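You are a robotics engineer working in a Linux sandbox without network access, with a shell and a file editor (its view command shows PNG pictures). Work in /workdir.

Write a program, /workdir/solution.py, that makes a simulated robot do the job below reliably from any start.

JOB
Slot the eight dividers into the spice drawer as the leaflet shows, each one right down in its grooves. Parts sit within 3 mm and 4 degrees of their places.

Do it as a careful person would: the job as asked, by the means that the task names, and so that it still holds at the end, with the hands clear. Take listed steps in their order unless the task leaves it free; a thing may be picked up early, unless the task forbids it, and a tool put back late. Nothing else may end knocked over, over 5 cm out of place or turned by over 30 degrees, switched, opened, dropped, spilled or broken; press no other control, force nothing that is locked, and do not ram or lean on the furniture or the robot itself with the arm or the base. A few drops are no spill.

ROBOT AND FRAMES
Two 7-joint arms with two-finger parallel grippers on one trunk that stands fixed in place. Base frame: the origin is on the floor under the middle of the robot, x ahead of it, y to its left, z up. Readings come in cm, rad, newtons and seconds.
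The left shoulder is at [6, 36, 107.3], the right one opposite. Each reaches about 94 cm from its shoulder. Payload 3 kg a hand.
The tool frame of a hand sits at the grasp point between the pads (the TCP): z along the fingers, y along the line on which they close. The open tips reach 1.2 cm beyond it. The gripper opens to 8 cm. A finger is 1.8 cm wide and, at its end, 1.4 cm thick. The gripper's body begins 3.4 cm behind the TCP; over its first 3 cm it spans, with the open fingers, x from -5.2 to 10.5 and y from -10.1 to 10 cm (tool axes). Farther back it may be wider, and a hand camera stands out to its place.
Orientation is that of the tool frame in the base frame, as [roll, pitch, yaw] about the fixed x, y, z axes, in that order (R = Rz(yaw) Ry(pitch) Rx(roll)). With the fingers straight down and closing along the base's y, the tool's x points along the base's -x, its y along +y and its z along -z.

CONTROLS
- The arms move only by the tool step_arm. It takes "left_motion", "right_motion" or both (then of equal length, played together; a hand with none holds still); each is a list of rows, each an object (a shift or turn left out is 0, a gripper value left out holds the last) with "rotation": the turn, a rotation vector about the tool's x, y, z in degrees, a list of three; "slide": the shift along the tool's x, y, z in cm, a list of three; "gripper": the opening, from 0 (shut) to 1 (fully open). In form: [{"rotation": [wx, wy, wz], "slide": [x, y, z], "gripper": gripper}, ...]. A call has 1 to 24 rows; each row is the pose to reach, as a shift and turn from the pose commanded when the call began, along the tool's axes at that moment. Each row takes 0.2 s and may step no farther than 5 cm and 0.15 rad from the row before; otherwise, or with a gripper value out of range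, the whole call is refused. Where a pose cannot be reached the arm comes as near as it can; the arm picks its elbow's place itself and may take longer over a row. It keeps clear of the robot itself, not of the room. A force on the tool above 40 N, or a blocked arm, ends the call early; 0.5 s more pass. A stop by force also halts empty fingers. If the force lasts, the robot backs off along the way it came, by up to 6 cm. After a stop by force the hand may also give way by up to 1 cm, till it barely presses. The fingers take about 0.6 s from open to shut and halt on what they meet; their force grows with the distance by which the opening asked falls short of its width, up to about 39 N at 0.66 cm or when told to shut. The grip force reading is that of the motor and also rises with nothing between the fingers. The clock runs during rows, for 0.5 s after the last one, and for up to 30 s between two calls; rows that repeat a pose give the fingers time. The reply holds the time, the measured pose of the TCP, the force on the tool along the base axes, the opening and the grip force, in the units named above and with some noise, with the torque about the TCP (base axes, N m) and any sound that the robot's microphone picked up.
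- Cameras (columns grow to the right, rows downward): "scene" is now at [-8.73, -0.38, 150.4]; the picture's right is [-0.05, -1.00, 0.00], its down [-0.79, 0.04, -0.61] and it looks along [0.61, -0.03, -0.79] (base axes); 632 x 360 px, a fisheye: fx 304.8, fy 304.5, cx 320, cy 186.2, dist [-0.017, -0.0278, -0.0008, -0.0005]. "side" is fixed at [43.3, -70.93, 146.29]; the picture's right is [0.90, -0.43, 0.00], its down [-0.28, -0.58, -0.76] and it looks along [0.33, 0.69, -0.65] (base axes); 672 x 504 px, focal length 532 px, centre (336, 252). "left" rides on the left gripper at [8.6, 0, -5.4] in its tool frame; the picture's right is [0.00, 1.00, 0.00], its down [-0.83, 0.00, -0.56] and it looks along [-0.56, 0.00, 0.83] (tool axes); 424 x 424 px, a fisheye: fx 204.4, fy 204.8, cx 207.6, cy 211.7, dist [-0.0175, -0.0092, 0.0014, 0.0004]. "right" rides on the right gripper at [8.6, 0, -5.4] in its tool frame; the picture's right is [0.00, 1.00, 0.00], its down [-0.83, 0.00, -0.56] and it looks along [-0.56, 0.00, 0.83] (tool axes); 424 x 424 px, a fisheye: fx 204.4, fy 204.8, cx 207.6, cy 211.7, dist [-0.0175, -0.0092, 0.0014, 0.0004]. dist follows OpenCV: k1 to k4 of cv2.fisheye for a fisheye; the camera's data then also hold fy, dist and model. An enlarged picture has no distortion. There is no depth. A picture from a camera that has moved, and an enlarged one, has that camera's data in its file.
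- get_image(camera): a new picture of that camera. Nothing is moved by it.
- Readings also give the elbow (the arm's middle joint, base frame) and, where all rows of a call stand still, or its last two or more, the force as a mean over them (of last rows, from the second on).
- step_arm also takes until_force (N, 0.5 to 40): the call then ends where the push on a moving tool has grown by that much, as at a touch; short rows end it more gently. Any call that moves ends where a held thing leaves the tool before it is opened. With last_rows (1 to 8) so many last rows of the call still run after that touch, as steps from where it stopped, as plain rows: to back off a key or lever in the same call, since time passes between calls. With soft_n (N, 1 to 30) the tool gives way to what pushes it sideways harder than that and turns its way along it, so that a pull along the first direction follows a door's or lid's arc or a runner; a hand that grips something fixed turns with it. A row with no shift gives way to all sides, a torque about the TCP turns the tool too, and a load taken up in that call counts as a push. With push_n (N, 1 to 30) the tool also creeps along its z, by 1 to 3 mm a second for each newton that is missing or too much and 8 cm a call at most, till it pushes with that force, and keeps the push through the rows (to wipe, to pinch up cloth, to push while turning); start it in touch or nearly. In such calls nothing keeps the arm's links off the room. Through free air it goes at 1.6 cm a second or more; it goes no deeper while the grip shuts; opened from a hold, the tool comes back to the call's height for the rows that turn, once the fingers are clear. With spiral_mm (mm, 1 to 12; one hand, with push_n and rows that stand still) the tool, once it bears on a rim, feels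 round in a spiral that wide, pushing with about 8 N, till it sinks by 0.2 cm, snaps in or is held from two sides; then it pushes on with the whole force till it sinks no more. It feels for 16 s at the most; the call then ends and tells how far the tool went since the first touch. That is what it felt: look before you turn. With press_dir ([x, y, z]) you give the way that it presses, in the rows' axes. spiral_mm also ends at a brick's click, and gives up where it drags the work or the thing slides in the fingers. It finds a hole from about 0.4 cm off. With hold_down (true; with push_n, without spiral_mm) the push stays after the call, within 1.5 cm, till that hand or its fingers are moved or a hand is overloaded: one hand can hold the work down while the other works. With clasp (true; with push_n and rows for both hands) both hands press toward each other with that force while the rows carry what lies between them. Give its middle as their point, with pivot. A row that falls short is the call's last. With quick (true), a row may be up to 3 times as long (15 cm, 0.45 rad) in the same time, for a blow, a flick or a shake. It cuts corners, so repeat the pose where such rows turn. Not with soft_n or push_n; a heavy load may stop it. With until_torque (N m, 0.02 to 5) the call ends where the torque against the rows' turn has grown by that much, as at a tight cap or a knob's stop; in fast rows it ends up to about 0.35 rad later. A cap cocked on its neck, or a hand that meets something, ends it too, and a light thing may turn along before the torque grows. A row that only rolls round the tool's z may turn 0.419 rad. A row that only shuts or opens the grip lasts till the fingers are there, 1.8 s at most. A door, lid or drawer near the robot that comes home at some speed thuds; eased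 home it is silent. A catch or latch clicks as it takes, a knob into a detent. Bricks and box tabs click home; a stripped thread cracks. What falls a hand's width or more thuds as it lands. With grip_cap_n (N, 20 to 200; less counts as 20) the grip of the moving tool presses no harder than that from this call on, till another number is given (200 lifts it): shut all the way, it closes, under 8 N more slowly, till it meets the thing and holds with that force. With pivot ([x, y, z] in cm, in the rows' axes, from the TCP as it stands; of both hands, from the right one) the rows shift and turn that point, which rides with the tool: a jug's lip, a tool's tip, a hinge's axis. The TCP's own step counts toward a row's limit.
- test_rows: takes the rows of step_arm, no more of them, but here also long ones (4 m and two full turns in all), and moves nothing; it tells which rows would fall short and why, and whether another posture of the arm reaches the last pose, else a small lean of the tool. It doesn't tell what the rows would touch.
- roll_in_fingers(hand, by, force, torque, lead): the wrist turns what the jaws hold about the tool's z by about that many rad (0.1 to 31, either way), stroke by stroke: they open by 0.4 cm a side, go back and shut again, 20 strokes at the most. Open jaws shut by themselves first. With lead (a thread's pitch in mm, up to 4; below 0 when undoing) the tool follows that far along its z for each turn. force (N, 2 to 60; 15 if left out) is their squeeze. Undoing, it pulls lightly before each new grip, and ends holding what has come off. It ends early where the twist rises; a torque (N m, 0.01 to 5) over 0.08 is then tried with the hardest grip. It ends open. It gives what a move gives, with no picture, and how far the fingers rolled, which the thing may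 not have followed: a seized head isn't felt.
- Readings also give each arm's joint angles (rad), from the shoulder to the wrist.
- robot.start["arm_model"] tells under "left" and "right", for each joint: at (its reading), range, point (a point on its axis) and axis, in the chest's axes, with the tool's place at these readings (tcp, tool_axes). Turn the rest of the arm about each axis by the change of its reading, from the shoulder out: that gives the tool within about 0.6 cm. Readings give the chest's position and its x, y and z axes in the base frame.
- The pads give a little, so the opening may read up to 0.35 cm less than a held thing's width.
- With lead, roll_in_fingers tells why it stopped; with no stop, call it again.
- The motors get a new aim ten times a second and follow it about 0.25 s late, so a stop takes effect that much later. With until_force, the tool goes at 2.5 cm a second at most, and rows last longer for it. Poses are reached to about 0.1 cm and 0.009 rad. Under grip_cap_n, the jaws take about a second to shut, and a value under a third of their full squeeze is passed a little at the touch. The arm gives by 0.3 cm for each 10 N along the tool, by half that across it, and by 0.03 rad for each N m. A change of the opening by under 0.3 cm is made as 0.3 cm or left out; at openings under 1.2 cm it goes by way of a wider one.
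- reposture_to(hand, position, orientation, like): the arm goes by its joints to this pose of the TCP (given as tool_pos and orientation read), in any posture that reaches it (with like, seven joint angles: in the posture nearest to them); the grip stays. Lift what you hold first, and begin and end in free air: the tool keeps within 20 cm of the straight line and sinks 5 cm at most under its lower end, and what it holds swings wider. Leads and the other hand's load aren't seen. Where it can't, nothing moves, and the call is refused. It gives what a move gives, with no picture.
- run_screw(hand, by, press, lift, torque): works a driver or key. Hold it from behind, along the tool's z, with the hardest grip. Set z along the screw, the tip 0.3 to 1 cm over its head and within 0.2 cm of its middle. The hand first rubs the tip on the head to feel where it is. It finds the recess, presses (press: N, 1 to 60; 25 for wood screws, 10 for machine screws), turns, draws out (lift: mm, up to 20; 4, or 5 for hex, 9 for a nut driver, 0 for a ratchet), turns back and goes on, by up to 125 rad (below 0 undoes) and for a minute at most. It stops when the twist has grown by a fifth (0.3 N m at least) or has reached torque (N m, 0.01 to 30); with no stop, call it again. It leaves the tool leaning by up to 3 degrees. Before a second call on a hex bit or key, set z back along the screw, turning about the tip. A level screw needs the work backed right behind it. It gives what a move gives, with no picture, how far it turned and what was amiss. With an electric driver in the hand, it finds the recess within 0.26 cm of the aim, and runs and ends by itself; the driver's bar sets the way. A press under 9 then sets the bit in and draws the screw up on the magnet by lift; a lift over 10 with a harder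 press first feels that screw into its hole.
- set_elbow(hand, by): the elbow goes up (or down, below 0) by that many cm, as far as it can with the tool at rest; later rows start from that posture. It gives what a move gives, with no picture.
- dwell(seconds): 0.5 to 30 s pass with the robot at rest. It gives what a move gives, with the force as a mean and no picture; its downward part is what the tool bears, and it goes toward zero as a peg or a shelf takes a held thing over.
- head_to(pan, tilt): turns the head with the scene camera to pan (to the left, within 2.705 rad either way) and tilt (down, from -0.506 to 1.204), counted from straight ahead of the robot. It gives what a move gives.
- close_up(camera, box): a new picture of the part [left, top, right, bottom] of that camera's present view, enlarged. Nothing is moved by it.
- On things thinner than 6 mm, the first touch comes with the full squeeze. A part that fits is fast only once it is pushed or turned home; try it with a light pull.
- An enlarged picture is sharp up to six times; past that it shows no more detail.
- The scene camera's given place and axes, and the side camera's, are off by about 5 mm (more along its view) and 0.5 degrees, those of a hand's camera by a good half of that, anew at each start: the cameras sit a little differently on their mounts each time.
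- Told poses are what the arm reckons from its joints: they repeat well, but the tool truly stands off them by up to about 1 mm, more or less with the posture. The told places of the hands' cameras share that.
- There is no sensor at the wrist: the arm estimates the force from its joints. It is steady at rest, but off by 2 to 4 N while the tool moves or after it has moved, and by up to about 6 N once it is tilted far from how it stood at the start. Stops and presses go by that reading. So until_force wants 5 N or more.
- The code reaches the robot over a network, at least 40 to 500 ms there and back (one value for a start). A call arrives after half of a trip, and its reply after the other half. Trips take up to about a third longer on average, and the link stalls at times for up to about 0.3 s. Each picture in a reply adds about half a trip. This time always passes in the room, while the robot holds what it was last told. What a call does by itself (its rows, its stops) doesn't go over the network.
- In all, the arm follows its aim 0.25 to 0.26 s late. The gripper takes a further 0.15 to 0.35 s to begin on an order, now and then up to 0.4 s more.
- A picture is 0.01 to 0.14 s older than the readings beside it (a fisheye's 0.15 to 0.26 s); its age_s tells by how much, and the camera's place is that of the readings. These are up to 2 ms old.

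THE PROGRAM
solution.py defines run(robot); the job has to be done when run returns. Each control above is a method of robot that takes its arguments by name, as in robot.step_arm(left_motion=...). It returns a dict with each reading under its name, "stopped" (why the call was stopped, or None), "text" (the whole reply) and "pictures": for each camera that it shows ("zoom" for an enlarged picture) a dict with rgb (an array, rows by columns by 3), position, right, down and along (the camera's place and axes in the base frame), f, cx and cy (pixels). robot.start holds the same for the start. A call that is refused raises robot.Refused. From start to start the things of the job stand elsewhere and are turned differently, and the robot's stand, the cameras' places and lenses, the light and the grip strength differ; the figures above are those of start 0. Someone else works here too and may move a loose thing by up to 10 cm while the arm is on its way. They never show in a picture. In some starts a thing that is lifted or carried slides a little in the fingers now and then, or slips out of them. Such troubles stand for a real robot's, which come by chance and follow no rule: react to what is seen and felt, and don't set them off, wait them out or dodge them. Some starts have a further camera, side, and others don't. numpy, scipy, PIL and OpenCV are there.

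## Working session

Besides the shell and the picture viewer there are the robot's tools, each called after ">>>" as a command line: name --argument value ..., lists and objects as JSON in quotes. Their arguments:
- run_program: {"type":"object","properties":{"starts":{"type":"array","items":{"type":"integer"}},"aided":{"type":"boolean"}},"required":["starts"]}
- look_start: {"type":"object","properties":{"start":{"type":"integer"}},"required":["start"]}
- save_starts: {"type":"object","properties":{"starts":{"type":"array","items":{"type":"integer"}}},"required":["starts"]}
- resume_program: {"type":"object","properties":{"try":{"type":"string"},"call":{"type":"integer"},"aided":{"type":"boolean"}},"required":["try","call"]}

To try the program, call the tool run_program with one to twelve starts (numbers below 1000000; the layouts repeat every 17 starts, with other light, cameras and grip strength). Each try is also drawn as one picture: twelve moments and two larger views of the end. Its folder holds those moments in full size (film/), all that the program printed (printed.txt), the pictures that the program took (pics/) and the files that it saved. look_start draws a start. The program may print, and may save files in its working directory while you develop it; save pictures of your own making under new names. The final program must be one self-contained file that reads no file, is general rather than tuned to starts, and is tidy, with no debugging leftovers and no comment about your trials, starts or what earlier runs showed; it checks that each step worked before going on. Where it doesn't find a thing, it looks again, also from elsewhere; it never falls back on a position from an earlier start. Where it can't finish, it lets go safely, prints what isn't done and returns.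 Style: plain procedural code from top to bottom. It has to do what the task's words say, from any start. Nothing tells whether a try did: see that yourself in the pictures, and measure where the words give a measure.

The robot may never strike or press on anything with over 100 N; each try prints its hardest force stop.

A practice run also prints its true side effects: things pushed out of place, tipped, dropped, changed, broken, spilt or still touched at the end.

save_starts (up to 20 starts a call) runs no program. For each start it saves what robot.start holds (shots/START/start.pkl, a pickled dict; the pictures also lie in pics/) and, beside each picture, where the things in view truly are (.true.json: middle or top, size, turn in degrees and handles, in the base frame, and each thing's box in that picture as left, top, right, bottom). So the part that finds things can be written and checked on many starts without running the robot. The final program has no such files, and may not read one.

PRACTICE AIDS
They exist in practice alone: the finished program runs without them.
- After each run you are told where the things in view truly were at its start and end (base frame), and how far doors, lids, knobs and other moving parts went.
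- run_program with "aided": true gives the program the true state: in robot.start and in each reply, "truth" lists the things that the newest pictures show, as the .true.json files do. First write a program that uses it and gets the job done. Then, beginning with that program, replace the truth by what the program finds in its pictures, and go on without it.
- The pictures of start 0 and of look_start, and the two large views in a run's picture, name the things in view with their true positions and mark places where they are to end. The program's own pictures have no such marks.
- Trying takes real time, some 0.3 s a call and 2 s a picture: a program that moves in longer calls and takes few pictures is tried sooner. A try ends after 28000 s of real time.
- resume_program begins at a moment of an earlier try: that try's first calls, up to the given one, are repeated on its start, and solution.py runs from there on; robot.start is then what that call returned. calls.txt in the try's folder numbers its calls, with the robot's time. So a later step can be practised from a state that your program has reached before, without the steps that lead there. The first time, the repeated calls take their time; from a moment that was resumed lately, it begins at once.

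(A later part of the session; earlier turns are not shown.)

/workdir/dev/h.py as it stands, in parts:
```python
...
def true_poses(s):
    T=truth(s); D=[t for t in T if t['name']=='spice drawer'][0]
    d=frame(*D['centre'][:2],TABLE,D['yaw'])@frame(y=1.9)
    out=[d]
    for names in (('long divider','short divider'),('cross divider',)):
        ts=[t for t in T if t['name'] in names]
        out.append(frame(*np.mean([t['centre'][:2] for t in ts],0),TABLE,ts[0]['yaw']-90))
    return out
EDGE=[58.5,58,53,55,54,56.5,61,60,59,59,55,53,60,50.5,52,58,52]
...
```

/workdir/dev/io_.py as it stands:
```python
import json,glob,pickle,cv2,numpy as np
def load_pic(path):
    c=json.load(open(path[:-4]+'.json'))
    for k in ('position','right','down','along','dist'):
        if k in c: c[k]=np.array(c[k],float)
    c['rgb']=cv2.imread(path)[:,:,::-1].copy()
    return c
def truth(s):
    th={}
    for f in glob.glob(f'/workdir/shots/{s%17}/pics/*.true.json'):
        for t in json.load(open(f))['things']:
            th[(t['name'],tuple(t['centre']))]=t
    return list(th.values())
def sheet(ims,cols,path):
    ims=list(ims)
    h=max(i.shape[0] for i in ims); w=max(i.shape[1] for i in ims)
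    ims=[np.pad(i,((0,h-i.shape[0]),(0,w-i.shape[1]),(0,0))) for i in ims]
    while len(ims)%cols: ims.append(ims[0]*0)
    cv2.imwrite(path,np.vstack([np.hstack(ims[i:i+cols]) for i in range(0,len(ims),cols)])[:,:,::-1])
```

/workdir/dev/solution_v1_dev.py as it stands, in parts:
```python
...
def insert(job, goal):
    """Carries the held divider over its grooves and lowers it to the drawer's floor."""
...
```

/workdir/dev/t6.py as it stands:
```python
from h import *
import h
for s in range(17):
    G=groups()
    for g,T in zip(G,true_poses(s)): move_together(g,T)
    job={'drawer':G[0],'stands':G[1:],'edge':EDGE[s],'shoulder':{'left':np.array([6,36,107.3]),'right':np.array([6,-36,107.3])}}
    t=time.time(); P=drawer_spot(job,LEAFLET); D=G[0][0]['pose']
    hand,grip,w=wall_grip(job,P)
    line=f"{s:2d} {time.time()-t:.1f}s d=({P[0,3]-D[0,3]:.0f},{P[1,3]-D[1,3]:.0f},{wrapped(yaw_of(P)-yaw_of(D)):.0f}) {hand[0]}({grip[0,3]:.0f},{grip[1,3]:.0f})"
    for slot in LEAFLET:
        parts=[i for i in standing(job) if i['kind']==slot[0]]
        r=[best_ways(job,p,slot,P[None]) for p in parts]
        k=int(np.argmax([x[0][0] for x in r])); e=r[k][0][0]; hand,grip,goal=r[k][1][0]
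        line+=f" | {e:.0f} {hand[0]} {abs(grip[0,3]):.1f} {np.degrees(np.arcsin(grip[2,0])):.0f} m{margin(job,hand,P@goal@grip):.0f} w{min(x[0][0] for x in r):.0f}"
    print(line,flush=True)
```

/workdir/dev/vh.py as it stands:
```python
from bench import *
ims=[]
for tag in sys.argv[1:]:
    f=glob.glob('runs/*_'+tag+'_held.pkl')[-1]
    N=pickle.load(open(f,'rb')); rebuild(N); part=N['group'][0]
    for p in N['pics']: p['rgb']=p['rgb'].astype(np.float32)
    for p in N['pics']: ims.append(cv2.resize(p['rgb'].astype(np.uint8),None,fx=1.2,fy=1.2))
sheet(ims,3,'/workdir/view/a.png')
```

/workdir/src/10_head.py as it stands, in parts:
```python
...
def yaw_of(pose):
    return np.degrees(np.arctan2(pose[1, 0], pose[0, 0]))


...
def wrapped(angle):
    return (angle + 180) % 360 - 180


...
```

View /workdir/view/a.png

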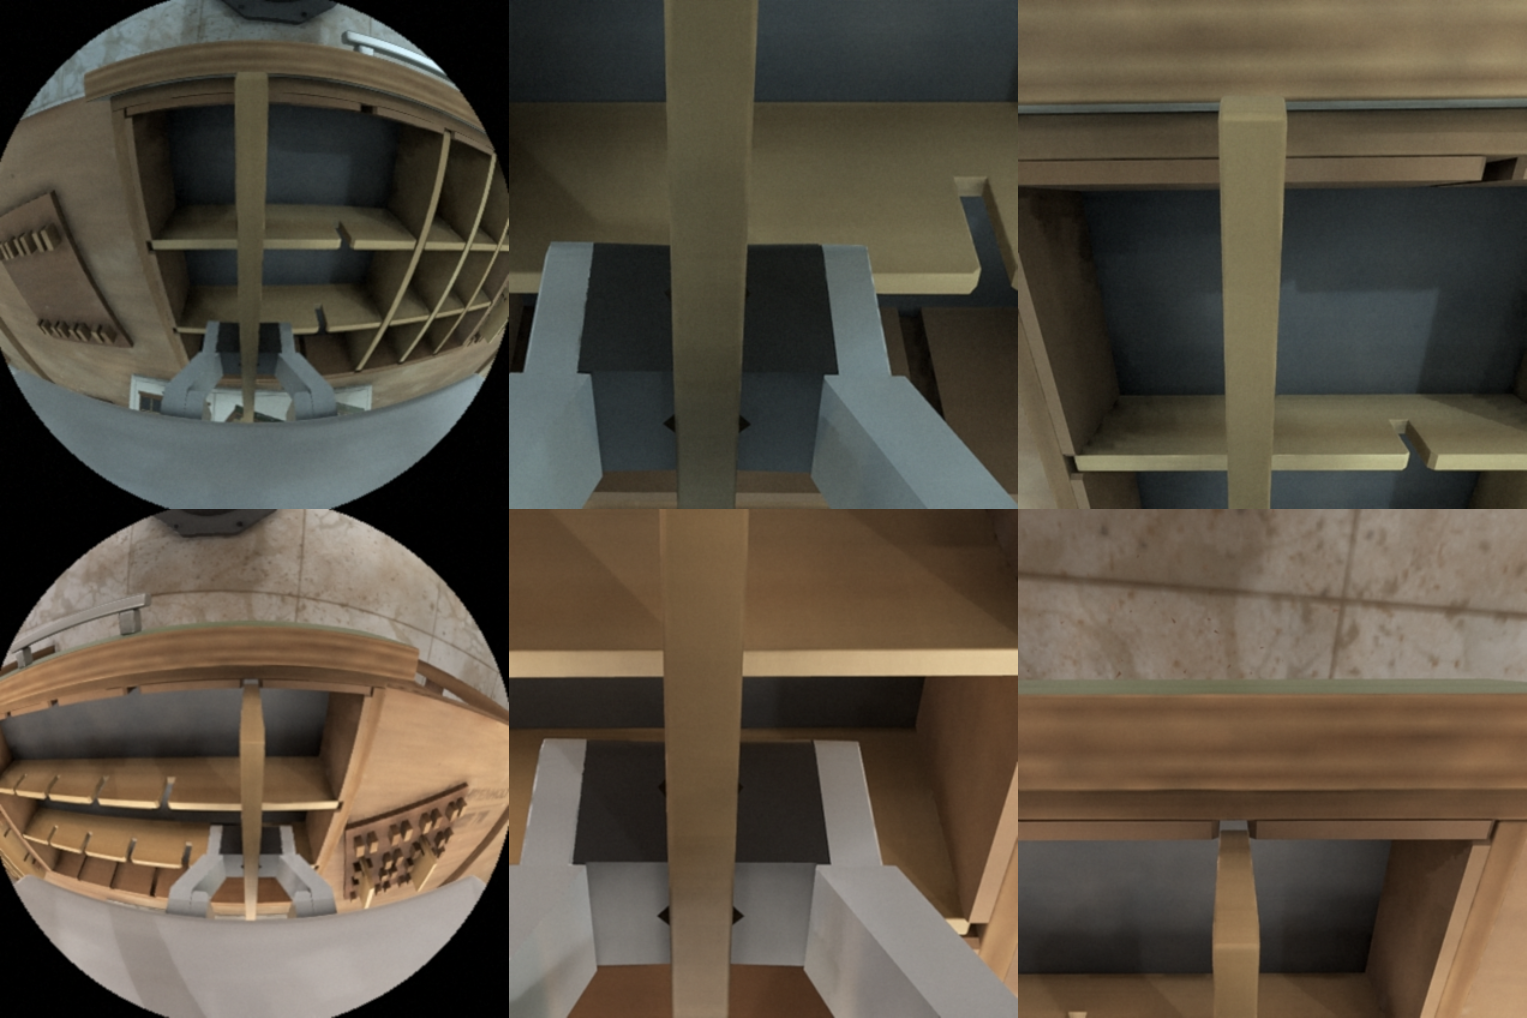

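```bash
cd /workdir; export OMP_NUM_THREADS=1; python3 - <<'E'
import sys; sys.path.insert(0,'dev')
from h import *
for s in range(17):
    P=true_poses(s); T=truth(s)
    print(s,' '.join('(%.0f %.0f %.0f)'%(p[0,3],p[1,3],wrapped(yaw_of(p)+90)) for p in P), EDGE[s], [(t['name'],t['centre'][:2],t['yaw']) for t in T if 'divider' not in t['name'] and t['name'] not in('spice drawer','strip stand')])
E
python3 dev/t6.py | cut -c1-230
```

```text
0 (81 6 -7) (84 40 3) (73 -30 26) 58.5 []
1 (81 7 -3) (82 39 2) (75 -29 32) 58 []
2 (73 11 -178) (75 43 -1) (85 -23 13) 53 []
3 (77 6 0) (77 41 -11) (75 -27 -10) 55 []
4 (76 3 3) (86 36 3) (85 -34 24) 54 []
5 (77 7 -3) (78 39 15) (84 -28 -15) 56.5 []
6 (86 2 10) (81 34 -2) (79 -32 9) 61 []
7 (81 7 12) (80 44 -2) (83 -29 5) 60 []
8 (76 8 1) (76 43 3) (77 -29 11) 59 []
9 (80 6 -10) (80 44 -1) (77 -31 -8) 59 []
10 (79 4 4) (79 39 21) (85 -34 0) 55 []
11 (76 -2 -6) (78 34 12) (72 -40 25) 53 []
12 (82 11 -1) (83 42 11) (80 -23 -22) 60 []
13 (77 3 -7) (72 37 16) (81 -33 10) 50.5 []
14 (78 3 6) (72 39 5) (69 -33 -24) 52 []
15 (81 -7 -79) (79 26 13) (75 -40 -19) 58 []
16 (77 6 -2) (83 38 -2) (67 -28 -7) 52 []
 0 0.5s d=(-12,-2,5) l(-8,-13) | 8 l 2.8 0 m14 w8 | 8 l 2.8 0 m7 w8 | 6 r 5.7 0 m3 w6 | 7 r 2.2 0 m4 w7 | 8 r 2.2 0 m8 w8 | 8 r 2.2 0 m9 w8 | 5 l 0.0 7 m3 w5 | 6 l 0.0 7 m11 w6
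 1 0.3s d=(-12,-2,5) l(-8,-13) | 8 l 2.8 0 m15 w8 | 8 l 2.8 0 m8 w8 | 6 r 5.7 0 m3 w6 | 7 r 5.7 0 m6 w7 | 8 r 2.2 0 m7 w8 | 8 r 2.2 0 m8 w8 | 6 l 0.0 7 m3 w6 | 7 l 0.0 0 m13 w7
 2 0.3s d=(-9,-4,0) l(-3,12) | 8 l 2.8 0 m13 w8 | 8 l 2.8 0 m20 w8 | 7 r 5.7 0 m19 w7 | 7 r 5.7 0 m16 w7 | 7 r 5.7 0 m13 w7 | 7 r 5.7 0 m5 w7 | 8 l 0.0 0 m16 w8 | 8 l 0.0 0 m11 w8
 3 0.4s d=(-12,0,0) l(-8,-13) | 8 l 2.8 0 m19 w8 | 8 l 2.8 0 m12 w8 | 7 r 5.7 0 m5 w7 | 8 r 2.2 0 m6 w8 | 8 r 2.2 0 m9 w8 | 8 r 2.2 0 m15 w8 | 8 l 0.0 0 m5 w8 | 8 l 0.0 0 m17 w8
 4 0.6s d=(-8,0,0) l(-8,-13) | 7 l 8.4 0 m17 w7 | 7 l 8.4 0 m10 w7 | 7 r 5.7 0 m5 w6 | 8 r 2.2 0 m5 w6 | 8 r 2.2 0 m8 w6 | 8 r 2.2 0 m9 w6 | 6 l 0.0 7 m3 w5 | 6 l 0.0 7 m10 w5
 5 0.3s d=(-10,-2,5) l(-8,-13) | 8 l 2.8 0 m16 w8 | 8 l 2.8 0 m10 w8 | 7 r 5.7 0 m5 w7 | 8 r 2.2 0 m6 w7 | 8 r 2.2 0 m5 w7 | 8 r 2.2 0 m10 w7 | 6 l 0.0 0 m3 w6 | 8 l 0.0 0 m14 w8
 6 0.4s d=(-15,2,-10) l(-8,-13) | 8 l 2.8 0 m12 w8 | 8 l 2.8 0 m5 w8 | 5 r 7.5 0 m3 w5 | 7 r 5.7 0 m5 w7 | 8 r 2.2 0 m6 w8 | 8 r 2.2 0 m11 w8 | 4 l 0.0 14 m3 w4 | 8 l 0.0 0 m11 w8
 7 0.6s d=(-10,-2,-10) l(-8,-13) | 8 l 2.8 0 m13 w8 | 8 l 2.8 0 m6 w8 | 5 r 7.5 0 m3 w5 | 7 r 5.7 0 m5 w7 | 8 r 2.2 0 m5 w7 | 8 r 2.2 0 m6 w7 | 5 l 0.0 14 m4 w5 | 8 l 0.0 0 m12 w8
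 8 0.3s d=(-6,-2,0) l(-8,-13) | 8 l 2.8 0 m14 w8 | 8 l 2.8 0 m8 w8 | 5 r 7.5 0 m3 w5 | 7 r 5.7 0 m5 w7 | 8 r 2.2 0 m6 w8 | 8 r 2.2 0 m11 w8 | 6 l 0.0 7 m3 w6 | 8 l 0.0 0 m13 w8
 9 0.6s d=(-10,0,10) l(-8,-13) | 8 l 2.8 0 m15 w8 | 8 l 2.8 0 m8 w8 | 5 r 7.5 0 m3 w5 | 7 r 5.7 0 m6 w7 | 8 r 2.2 0 m6 w8 | 8 r 2.2 0 m8 w8 | 6 l 0.0 7 m4 w6 | 8 l 0.0 0 m14 w8
10 0.7s d=(-14,0,-5) l(-8,-13) | 8 l 2.8 0 m17 w8 | 8 l 2.8 0 m10 w8 | 7 r 5.7 0 m6 w7 | 7 r 5.7 0 m9 w7 | 7 r 5.7 0 m13 w7 | 7 r 5.7 0 m9 w7 | 7 l 0.0 0 m4 w7 | 8 l 0.0 0 m15 w7
11 0.6s d=(-12,4,0) l(-8,-13) | 8 l 2.8 0 m17 w8 | 8 l 2.8 0 m10 w8 | 7 r 2.2 0 m4 w7 | 8 r 2.2 0 m5 w8 | 8 r 2.2 0 m9 w8 | 8 r 2.2 0 m15 w8 | 7 l 0.0 0 m4 w7 | 8 l 0.0 0 m16 w8
12 0.2s d=(-10,0,5) l(-8,-13) | 8 l 2.8 0 m15 w8 | 8 l 2.8 0 m8 w8 | 3 r 7.5 -14 m3 w3 | 5 r 7.5 0 m3 w5 | 7 r 5.7 0 m5 w7 | 8 r 2.2 0 m7 w7 | 6 l 0.0 7 m4 w6 | 7 l 0.0 0 m14 w6
13 0.8s d=(-15,0,0) l(-8,-13) | 8 l 2.8 0 m20 w8 | 8 l 2.8 0 m13 w8 | 8 r 2.2 0 m5 w8 | 8 r 2.2 0 m6 w8 | 8 r 2.2 0 m10 w8 | 8 r 2.2 0 m17 w8 | 8 l 0.0 0 m7 w8 | 8 l 0.0 0 m19 w8
14 0.7s d=(-15,0,0) l(-8,-13) | 8 l 2.8 0 m19 w8 | 8 l 2.8 0 m12 w8 | 8 r 2.2 0 m7 w8 | 8 r 2.2 0 m10 w8 | 8 r 2.2 0 m13 w8 | 8 r 2.2 0 m17 w8 | 8 l 0.0 0 m5 w8 | 8 l 0.0 0 m16 w8
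15 0.6s d=(-9,-2,-20) l(8,-13) | 7 l 2.8 0 m5 w7 | 7 l 8.4 0 m6 w7 | 5 r 7.5 0 m3 w5 | 8 r 2.2 0 m5 w8 | 8 r 2.2 0 m10 w8 | 8 r 2.2 0 m20 w8 | 6 l 0.0 0 m2 w6 | 8 l 0.0 0 m9 w7
16 0.4s d=(-14,0,0) l(-8,-13) | 8 l 2.8 0 m20 w7 | 8 l 2.8 0 m13 w7 | 7 r 5.7 0 m5 w7 | 8 r 2.2 0 m7 w8 | 8 r 2.2 0 m10 w8 | 8 r 2.2 0 m17 w8 | 6 l 0.0 7 m8 w6 | 6 l 0.0 7 m16 w6
```

```bash
cd /workdir; cat runs/009*/log.txt runs/010*/log.txt | python3 -c "
import sys,re,numpy as np
L=sys.stdin.read().split('\n')
def q(a): a=np.array(a); return len(a), np.percentile(a,[0,2,10,50,90,100]).round(2)
for k in ('drawer','stand'):
    print('locate',k,q([float(m[1]) for l in L if (m:=re.match(r'locate %s \([^)]*\) ([\d.]+)'%k,l))]))
    print('survey',k,q([float(m[1]) for l in L if (m:=re.match(r'survey %s \([^)]*\) ([\d.]+)'%k,l))]))
for k in ('long','cross','short'):
  for w in ('part','held'): print(w,k,q([float(m[1]) for l in L if (m:=re.match(r'%s %s ([\d.]+)'%(w,k),l))]))
print('seated',q([float(l.split()[1]) for l in L if l.startswith('seated')]))
print('down',q([float(l.split()[3]) for l in L if l.startswith('down')]))
print('stops',sum('stopped in' in l for l in L), sum('stopped in' in l and not L[i+1].startswith('down') for i,l in enumerate(L)))
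for i,l in enumerate(L):
    if 'stopped in' in l and not L[i+1].startswith('down'): print(l[:260])
print('grips',q([float(l.split()[3]) for l in L if l.startswith('  grip') and float(l.split()[3])>5]))
print('widths',q([float(l.split()[2]) for l in L if l.startswith('  grip') and float(l.split()[3])>5]))
"; grep -h "left the tool" runs/0*/calls.txt | head -3 | cut -c1-700; sed -n 40,44p runs/010_start24/calls.txt | cut -c1-300
```

```text
locate drawer (572, array([0.22, 0.74, 0.78, 0.85, 0.9 , 0.96]))
survey drawer (18, array([0.67, 0.72, 0.83, 0.88, 0.92, 0.95]))
locate stand (161, array([0.36, 0.54, 0.66, 0.78, 0.85, 0.89]))
survey stand (36, array([0.71, 0.73, 0.76, 0.8 , 0.86, 0.89]))
part long (36, array([0.87, 0.87, 0.89, 0.92, 0.94, 0.95]))
held long (105, array([0.73, 0.76, 0.79, 0.9 , 0.93, 0.96]))
part cross (62, array([0.83, 0.84, 0.87, 0.91, 0.94, 0.95]))
held cross (177, array([0.38, 0.48, 0.68, 0.78, 0.86, 0.9 ]))
part short (27, array([0.4 , 0.61, 0.83, 0.85, 0.88, 0.89]))
held short (75, array([0.47, 0.59, 0.68, 0.75, 0.81, 0.85]))
seated (119, array([0.76, 0.83, 0.86, 0.9 , 0.94, 0.96]))
down (119, array([ 5.7 ,  5.72,  5.73,  5.82,  5.88, 10.33]))
stops 50 11
  move right (61.69 16.43 82.75 | 3.85 0.04 0.04) err [-0.01  0.05  0.04  0.   -0.06  0.06] [1.6, 0.9, -1.5] [-0.12, 0.1, -0.19] 0.55 25.1 stopped in row 8 (right hand): the force on the tool changed by as much as was asked; the commanded pose now lies on the 
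  move left (75.57 0.75 82.75 | -175.94 6.82 0.11) err [ 0.1   0.05 -0.83  0.02  0.5   0.08] [-2.5, -0.5, -0.3] [0.16, -0.17, -0.02] 0.6 25.1 stopped in row 5 (left hand): the force on the tool changed by as much as was asked; the commanded pose now lies on th
  move left (76.00 -0.97 82.59 | -175.57 7.57 0.02) err [ 0.04  0.08 -0.69 -0.36  0.39 -0.46] [-0.7, 0.5, 0.6] [-0.24, -0.19, 0.11] 0.61 29.4 stopped in row 6 (left hand): the force on the tool changed by as much as was asked; the commanded pose now lies on th
  move right (65.04 17.52 82.78 | 2.61 -6.98 0.18) err [-0.12  0.01 -0.79 -0.21 -0.42  0.2 ] [1.4, 1.6, 1.7] [-0.29, 0.09, -0.08] 0.59 27.9 stopped in row 5 (right hand): the force on the tool changed by as much as was asked; the commanded pose now lies on the
  move left (79.82 32.97 87.96 | -164.93 -0.17 0.09) err [ 0.02 -0.07  0.05 -0.   -0.   -0.  ] [0.6, -1.4, -0.8] [0.17, 0.03, -0.16] 0.0 21.5 stopped in row 6 (left hand): the held thing left the tool; the commanded pose is now the measured one 
  move right (80.43 -22.47 87.99 | 4.79 0.00 0.32) err [-0.04 -0.02  2.26 -0.    0.2   0.  ] [-1.2, 1.6, -0.5] [-0.18, -0.27, 0.09] 0.0 21.0 stopped in row 5 (right hand): the held thing left the tool; the commanded pose is now the measured one 
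  move left (76.35 2.19 82.67 | -175.60 8.38 0.08) err [ 0.11  0.01 -0.76  0.09 -0.32 -0.02] [-2.0, 0.5, -1.1] [-0.06, 0.09, 0.05] 0.6 24.6 stopped in row 5 (left hand): the force on the tool changed by as much as was asked; the commanded pose now lies on the 
  move left (74.54 0.64 82.72 | -178.97 0.32 0.03) err [-0.01  0.03 -0.72  0.1  -0.06 -0.1 ] [-1.1, -0.3, 0.7] [-0.26, 0.11, 0.14] 0.6 29.5 stopped in row 6 (left hand): the force on the tool changed by as much as was asked; the commanded pose now lies on the 
  move right (68.73 -49.48 88.05 | 25.13 0.11 -0.21) err [ 0.12  0.07  1.35  0.   -0.    0.  ] [1.1, 0.0, -1.5] [0.0, 0.06, -0.16] 0.0 17.7 stopped in row 5 (right hand): the held thing left the tool; the commanded pose is now the measured one 
  move right (69.19 4.86 82.68 | 2.29 0.39 0.18) err [-0.03 -0.02 -0.65  0.28  0.92 -0.36] [1.7, -0.7, 0.1] [0.07, 0.14, 0.02] 0.61 38.0 stopped in row 6 (right hand): the force on the tool changed by as much as was asked; the commanded pose now lies on the ro
  move left (80.51 35.88 88.04 | -1.41 -0.23 -0.03) err [ 0.   -0.02  1.3  -0.   -0.1   0.  ] [0.3, -1.0, -1.9] [0.12, 0.05, 0.15] 0.0 32.7 stopped in row 5 (left hand): the held thing left the tool; the commanded pose is now the measured one 
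grips (155, array([22.1 , 22.3 , 24.74, 28.9 , 38.1 , 42.2 ]))
widths (155, array([0.54, 0.54, 0.56, 0.6 , 2.8 , 2.82]))
40 83.7 s step_arm
41 85.1 s step_arm
42 87.1 s step_arm
43 88.7 s step_arm
44 92.9 s step_arm
```

```bash
cd /workdir; grep -n -B16 -A6 "^down (.* 10.33" runs/009*/log.txt runs/010*/log.txt | cut -c1-250 | sed 's/^runs\///'; for r in 22 24 28 33; do grep -h "=====" runs/0*_start$r/log.txt | tail -1; done
```

```text
010_start26/log.txt-277-  move left (74.64 0.62 84.69 | -178.80 -0.32 0.01) err [-0.06 -0.01  0.04 -0.03 -0.65  0.6 ] [-0.9, 1.3, 0.1] [-0.22, -0.16, 0.18] 0.6 29.4 None 
010_start26/log.txt-278-  move left (74.64 0.62 84.69 | -178.80 -0.32 0.01) err [ 0.03 -0.01  0.    0.18  0.35 -0.5 ] [0.4, -0.1, -0.4] [-0.17, -0.03, 0.19] 0.6 29.3 None 
010_start26/log.txt-279-  move left (74.64 0.62 84.69 | -178.80 -0.32 0.01) err [ 0.02 -0.04 -0.09  0.07 -0.35  0.4 ] [-0.6, 0.5, -0.3] [-0.21, -0.06, 0.16] 0.6 28.8 None 
010_start26/log.txt-280-  move left (74.64 0.62 84.69 | -178.80 -0.32 0.01) err [ 0.03  0.06  0.    0.18  0.55 -0.7 ] [-0.5, 0.3, -0.1] [-0.15, -0.18, 0.2] 0.6 28.8 None 
010_start26/log.txt-281-  move left (74.64 0.62 84.69 | -178.80 -0.32 0.01) err [-0.07 -0.04  0.02  0.08 -0.35  0.3 ] [-0.2, 1.1, 0.0] [-0.27, 0.05, 0.17] 0.6 29.0 None 
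010_start26/log.txt-282-  move left (74.57 0.66 84.67 | -178.97 -0.52 -0.03) err [-0.    0.01  0.01  0.1  -0.   -0.  ] [-0.3, 1.3, -0.4] [-0.28, 0.04, 0.15] 0.6 29.3 None 
010_start26/log.txt-283-locate drawer (67.53 5.94 74.08 | -88.69 -0.01 -0.32) 0.84 [-0.01 -0.04 -0.01 -0.18 -0.01 -0.07]
010_start26/log.txt-284-held short 0.81 [-0.09  0.02  0.15 -0.02 -1.29  0.23] in drawer (5.59 6.94 11.54 | -90.00 -0.83 -0.13)
010_start26/log.txt-285-  move left (74.55 0.64 84.52 | -178.97 0.32 0.03) err [ 0.01  0.02 -0.07 -0.8  -0.06  0.  ] [-0.7, 1.0, 0.6] [-0.25, -0.06, 0.03] 0.6 29.3 None 
010_start26/log.txt-286-  move left (74.55 0.64 84.52 | -178.97 0.32 0.03) err [ 0.03 -0.05  0.14  0.1  -0.06  0.1 ] [-1.2, 0.4, 0.4] [-0.08, -0.08, 0.23] 0.6 28.7 None 
010_start26/log.txt-287-  move left (74.55 0.64 84.52 | -178.97 0.32 0.03) err [-0.07  0.06 -0.1   0.1  -0.06  0.1 ] [0.4, 0.1, 1.0] [-0.16, 0.01, 0.14] 0.6 28.9 None 
010_start26/log.txt-288-  move left (74.55 0.64 84.52 | -178.97 0.32 0.03) err [ 0.03 -0.03  0.    0.1  -0.06  0.1 ] [0.5, -0.4, 0.7] [-0.06, 0.03, 0.09] 0.6 29.1 None 
010_start26/log.txt-289-  move left (74.54 0.64 82.72 | -178.97 0.32 0.03) err [-0.01  0.03 -0.72  0.1  -0.06 -0.1 ] [-1.1, -0.3, 0.7] [-0.26, 0.11, 0.14] 0.6 29.5 stopped in row 6 (left hand): the force on the tool changed by as much as was ask
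010_start26/log.txt-290-locate drawer (67.56 5.96 74.09 | -88.70 0.06 -0.25) 0.82 [-0.02  0.03  0.02  0.12  0.12 -0.02]
010_start26/log.txt-291-held short 0.73 [-0.04 -0.02  0.04 -0.02  0.72 -0.04] in drawer (5.61 6.90 10.34 | -89.95 0.31 0.00)
010_start26/log.txt-292-  move left (74.49 0.63 78.60 | -178.96 -0.03 -0.03) err [ 0.02  0.   -4.83 -0.    1.44 -0.28] [-1.7, 1.8, -0.1] [-0.25, -0.12, 0.03] 0.6 28.9 stopped in row 5 (left hand): the force on the tool changed by as much as was 
010_start26/log.txt:293:down (5.60 6.89 10.33 | -89.84 0.83 0.01)
010_start26/log.txt-294-  grip left 1.79 0.0 [-1.1, 1.4, -0.7] None
010_start26/log.txt-295-  move left (74.60 0.63 92.39 | -178.80 0.29 -0.09) err [-0.05 -0.04 -0.02 -0.1  -0.   -0.  ] [-0.2, 0.9, -0.1] [-0.18, -0.01, 0.06] 1.79 0.2 None 
010_start26/log.txt-296-locate drawer (67.58 6.01 74.01 | -88.68 -0.02 -0.08) 0.83 [-0.05  0.02 -0.09  0.31 -0.13  0.04]
010_start26/log.txt-297-seated 0.86
010_start26/log.txt-298-===== ('short', np.float64(5.6), -6.9, 90) 386.0
010_start26/log.txt-299-  move left (79.86 36.92 87.02 | 178.93 -0.07 -0.04) err [ 0.02  0.    0.04 -0.03 -0.08  0.03] [0.9, 0.4, 0.4] [-0.23, 0.0, 0.14] 2.81 0.2 None 
===== ('short', np.float64(5.6), -6.9, 90) 370.7
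===== ('cross', np.float64(11.2), 0.0, 90) 325.9
===== ('cross', np.float64(-11.2), 0.0, 90) 147.3
===== ('long', 0.0, np.float64(3.8), 0) 115.2
```

```bash
cd /workdir; export OMP_NUM_THREADS=1; ls runs/010_start26/ | grep held | tail -7 | tr '\n' ' '; python3 dev/vh.py start26/n085 start26/n088
```

```text
n077_held.pkl n082_held.pkl n085_held.pkl n088_held.pkl n093_held.pkl n096_held.pkl n099_held.pkl 
```

View /workdir/view/a.png

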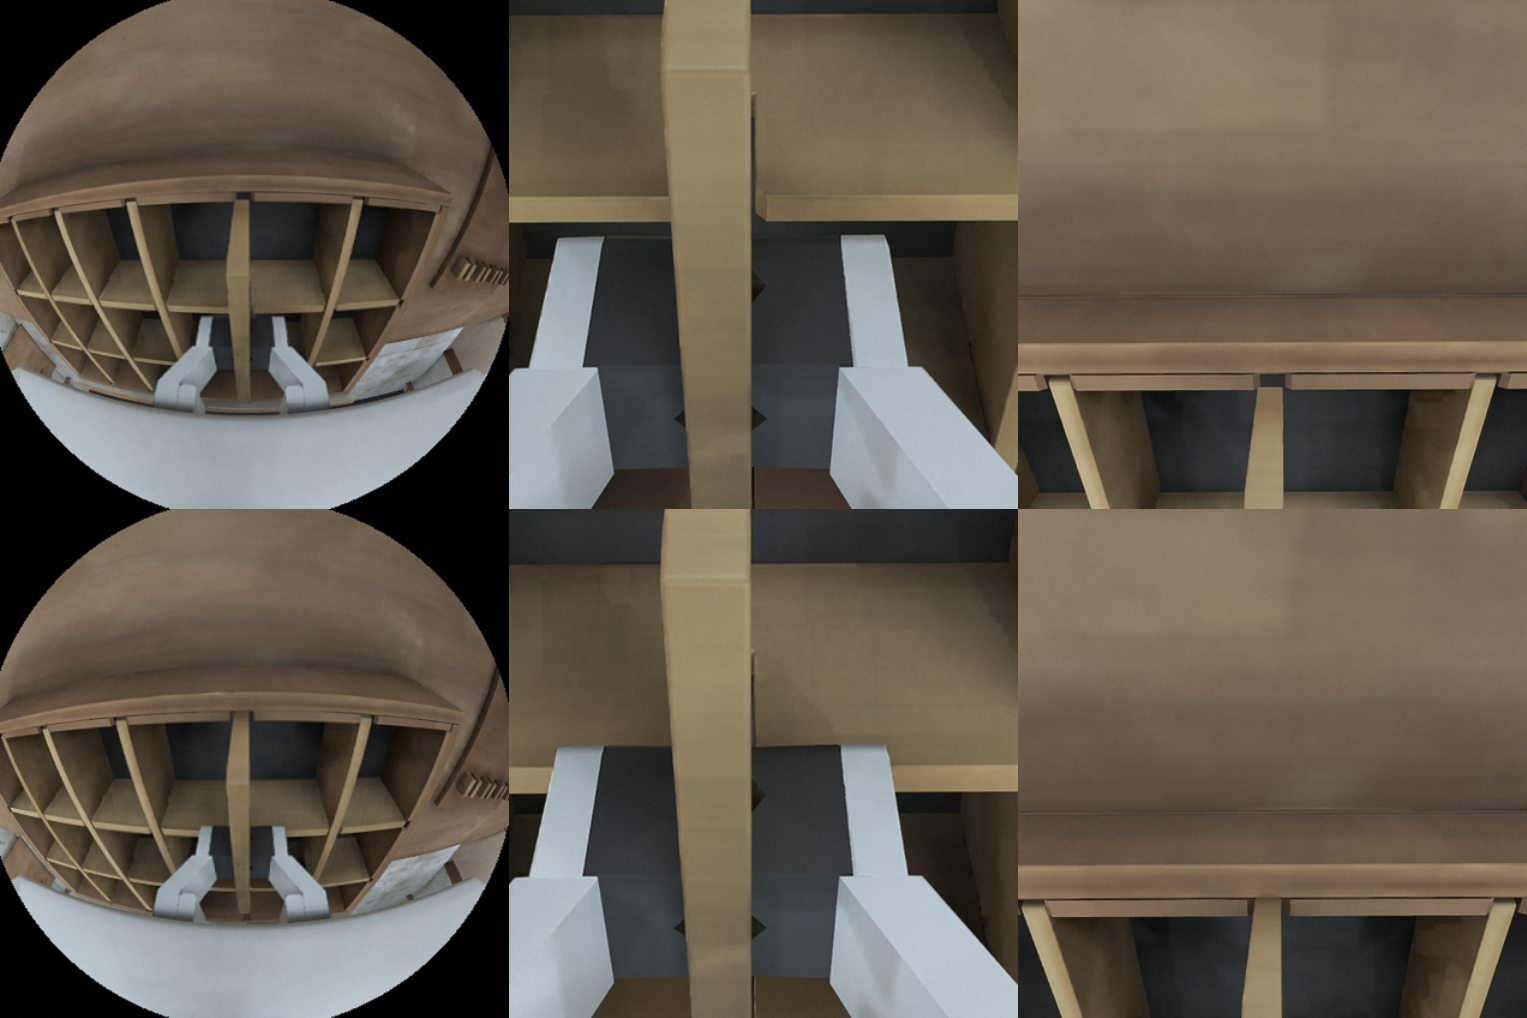

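```bash
cd /workdir; grep -n "" runs/010_start26/calls.txt | sed -n '330,375p' | awk '{printf "%s %s %s | ", $1,$2,$4}'; echo; sed -n '/short.*6.9, -90/,/^down/p' runs/010_start26/log.txt | head -1; wc -l runs/010_start26/calls.txt
```

```text
330:330 441.5 step_arm | 331:331 443.3 step_arm | 332:332 450.1 step_arm | 333:333 451.8 step_arm | 334:334 453.6 step_arm | 335:335 453.8 get_image | 336:336 458.7 step_arm | 
===== ('short', np.float64(5.6), 6.9, -90) 335.2
336 runs/010_start26/calls.txt
```

```bash
cd /workdir; sed -n '255,295p' runs/010_start26/calls.txt | awk '{printf "%s %s %s | ", $1,$2,$4}'; echo; head -3 runs/010_start26/calls.txt
```

```text
255 345.4 step_arm | 256 348.4 step_arm | 257 348.6 get_image | 258 349.8 step_arm | 259 351.8 step_arm | 260 352.6 step_arm | 261 353.5 step_arm | 262 354.8 step_arm | 263 356.6 step_arm | 264 358.2 step_arm | 265 362.9 step_arm | 266 364.6 step_arm | 267 364.8 get_image | 268 365.1 close_up | 269 365.3 close_up | 270 367.8 step_arm | 271 368.6 step_arm | 272 369.5 step_arm | 273 370.4 step_arm | 274 371.2 step_arm | 275 372.3 step_arm | 276 372.5 get_image | 277 372.7 close_up | 278 372.9 close_up | 279 375.1 step_arm | 280 376.0 step_arm | 281 376.9 step_arm | 282 377.7 step_arm | 283 379.5 step_arm | 284 379.7 get_image | 285 379.9 close_up | 286 380.1 close_up | 287 382.7 step_arm | 288 383.9 step_arm | 289 386.0 step_arm | 290 386.2 get_image | 291 390.0 step_arm | 292 390.1 get_image | 293 391.5 step_arm | 294 393.4 step_arm | 295 394.2 step_arm | 
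1 2.0 s step_arm
2 4.9 s step_arm
3 6.2 s head_to
```

```bash
cd /workdir; cp solution.py dev/solution_prev.py; cat > solution.py <<'E'
import numpy as np
def run(robot):
    def show(t,r): print(t, r['time'], r['left_tool_pos'], r['left_orientation'], r['left_force'], r['left_gripper_width'], r['stopped'], '|', r['text'][-260:])
    print(robot.start['left_tool_pos'])
    r=robot.step_arm(left_motion=[{}]*2,push_n=10,spiral_mm=2); show('spiral',r)
    r=robot.step_arm(left_motion=[{'slide':[0,0,.3]}]*1); show('after',r)
E
```

```text
(no output)
```

>>> resume_program --try "010_start26" --call 287

```text
start 26: the program ran to its end; ended at 404 s after 2 calls; force stops 0; side effects: sd short1 is still touched; picture: runs/011_start26/film.png
truly, at the start (base frame, cm): spice drawer middle [77.7, 6.3, 77.4], turned -100.0 degrees; long divider middle [80.2, 50.6, 77.4], turned -1.0 degrees; long divider middle [79.9, 41.6, 77.4], turned -1.0 degrees; cross divider middle [78.4, -24.0, 77.4], turned -8.0 degrees; cross divider middle [77.8, -28.5, 77.4], turned -8.0 degrees; cross divider middle [77.2, -32.9, 77.4], turned -8.0 degrees; cross divider middle [76.5, -37.4, 77.4], turned -8.0 degrees; short divider middle [80.1, 46.1, 77.4], turned -1.0 degrees; short divider middle [79.8, 37.1, 77.4], turned -1.0 degrees; strip stand middle [80.0, 43.9, 75.2], turned -91.0 degrees
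truly, at the end (base frame, cm): spice drawer middle [65.7, 6.5, 77.4], turned -88.0 degrees; long divider middle [63.8, 6.4, 77.3], turned -88.0 degrees; long divider middle [71.3, 6.7, 77.3], turned -88.0 degrees; cross divider middle [67.9, -4.6, 77.3], turned 2.0 degrees; cross divider middle [67.6, 6.6, 77.3], turned 2.0 degrees; cross divider middle [67.4, 12.2, 77.3], turned 2.0 degrees; cross divider middle [67.2, 17.8, 77.3], turned 2.0 degrees; short divider middle [74.6, 1.2, 77.3], turned 2.0 degrees; short divider middle [79.9, 37.0, 77.4], turned -1.0 degrees; strip stand middle [77.5, -30.7, 75.2], turned -98.0 degrees; leaflet middle [111.1, 8.9, 87.3], turned -102.0 degrees; strip stand middle [80.0, 43.7, 75.2], turned -91.0 degrees
[74.52, 0.6, 83.44]
spiral 403.3 [74.46, 1.16, 78.82] [3.138, -0.014, 0.045] [-0.3, -7.8, 9.1] 0.6 None | llow a turn about the tool's z of: [1.222, -4.887]
the left tool went since the first touch: [-0.08, 0.54, -0.05]
chest position: [-0.04, -0.01, 107.29]
chest axes: [[1.0, 0.0, 0.0002], [0.0, 1.0, 0.0002], [-0.0002, -0.0002, 1.0]]
head pan, tilt: [0.002, 0.62]
after 404.2 [74.45, 1.17, 78.82] [3.138, -0.014, 0.044] [-1.8, -5.5, 13.4] 0.6 None | , 1.075, -0.175]
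right_elbow: [6.4, -37.5, 139.92]
left joints allow a turn about the tool's z of: [1.222, -4.887]
chest position: [-0.05, -0.0, 107.29]
chest axes: [[1.0, 0.0, 0.0003], [0.0, 1.0, 0.0001], [-0.0003, -0.0001, 1.0]]
head pan, tilt: [0.002, 0.62]
```

```bash
cd /workdir; cat > solution.py <<'E'
import numpy as np
def run(robot):
    def show(t,r): print(t, r['time'], r['left_tool_pos'], r['left_orientation'], r['left_force'], r['left_moment'], r['left_gripper_width'], r['stopped'])
    for i in range(5):
        r=robot.step_arm(left_motion=[{'slide':[0,0,.15]}]*3); show('step',r)
E
```

```text
(no output)
```

>>> resume_program --try "010_start26" --call 287

```text
start 26: the program ran to its end; ended at 389 s after 5 calls; force stops 0; side effects: sd short1 is still touched; picture: runs/012_start26/film.png
truly, at the start (base frame, cm): spice drawer middle [77.7, 6.3, 77.4], turned -100.0 degrees; long divider middle [80.2, 50.6, 77.4], turned -1.0 degrees; long divider middle [79.9, 41.6, 77.4], turned -1.0 degrees; cross divider middle [78.4, -24.0, 77.4], turned -8.0 degrees; cross divider middle [77.8, -28.5, 77.4], turned -8.0 degrees; cross divider middle [77.2, -32.9, 77.4], turned -8.0 degrees; cross divider middle [76.5, -37.4, 77.4], turned -8.0 degrees; short divider middle [80.1, 46.1, 77.4], turned -1.0 degrees; short divider middle [79.8, 37.1, 77.4], turned -1.0 degrees; strip stand middle [80.0, 43.9, 75.2], turned -91.0 degrees
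truly, at the end (base frame, cm): spice drawer middle [65.7, 6.0, 77.4], turned -89.0 degrees; long divider middle [63.8, 6.0, 77.3], turned -89.0 degrees; long divider middle [71.4, 6.1, 77.3], turned -89.0 degrees; cross divider middle [67.9, -5.1, 77.3], turned 1.0 degrees; cross divider middle [67.6, 6.1, 77.3], turned 1.0 degrees; cross divider middle [67.5, 11.7, 77.3], turned 1.0 degrees; cross divider middle [67.4, 17.3, 77.3], turned 1.0 degrees; short divider middle [74.7, 0.6, 81.1], turned 1.0 degrees; short divider middle [79.9, 37.0, 77.4], turned -1.0 degrees; strip stand middle [77.5, -30.7, 75.2], turned -98.0 degrees; leaflet middle [111.1, 8.9, 87.3], turned -102.0 degrees; strip stand middle [80.0, 43.7, 75.2], turned -91.0 degrees
step 383.9 [74.52, 0.59, 83.19] [-3.14, -0.002, 0.021] [-3.0, 1.7, 0.3] [-0.32, 0.08, 0.0] 0.6 None
step 385.2 [74.51, 0.57, 83.1] [-3.141, -0.005, 0.021] [-0.7, 2.0, -0.1] [-0.3, -0.05, 0.0] 0.6 None
step 386.5 [74.5, 0.61, 82.99] [-3.141, -0.005, 0.021] [-0.7, 2.3, 0.1] [-0.33, -0.09, 0.0] 0.6 None
step 387.7 [74.52, 0.6, 82.74] [-3.14, -0.005, 0.021] [-0.8, 2.0, 0.0] [-0.32, 0.01, 0.02] 0.6 None
step 389.0 [74.52, 0.6, 82.64] [-3.14, -0.005, 0.021] [-0.9, 1.9, -0.6] [-0.33, 0.01, 0.04] 0.6 None
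```

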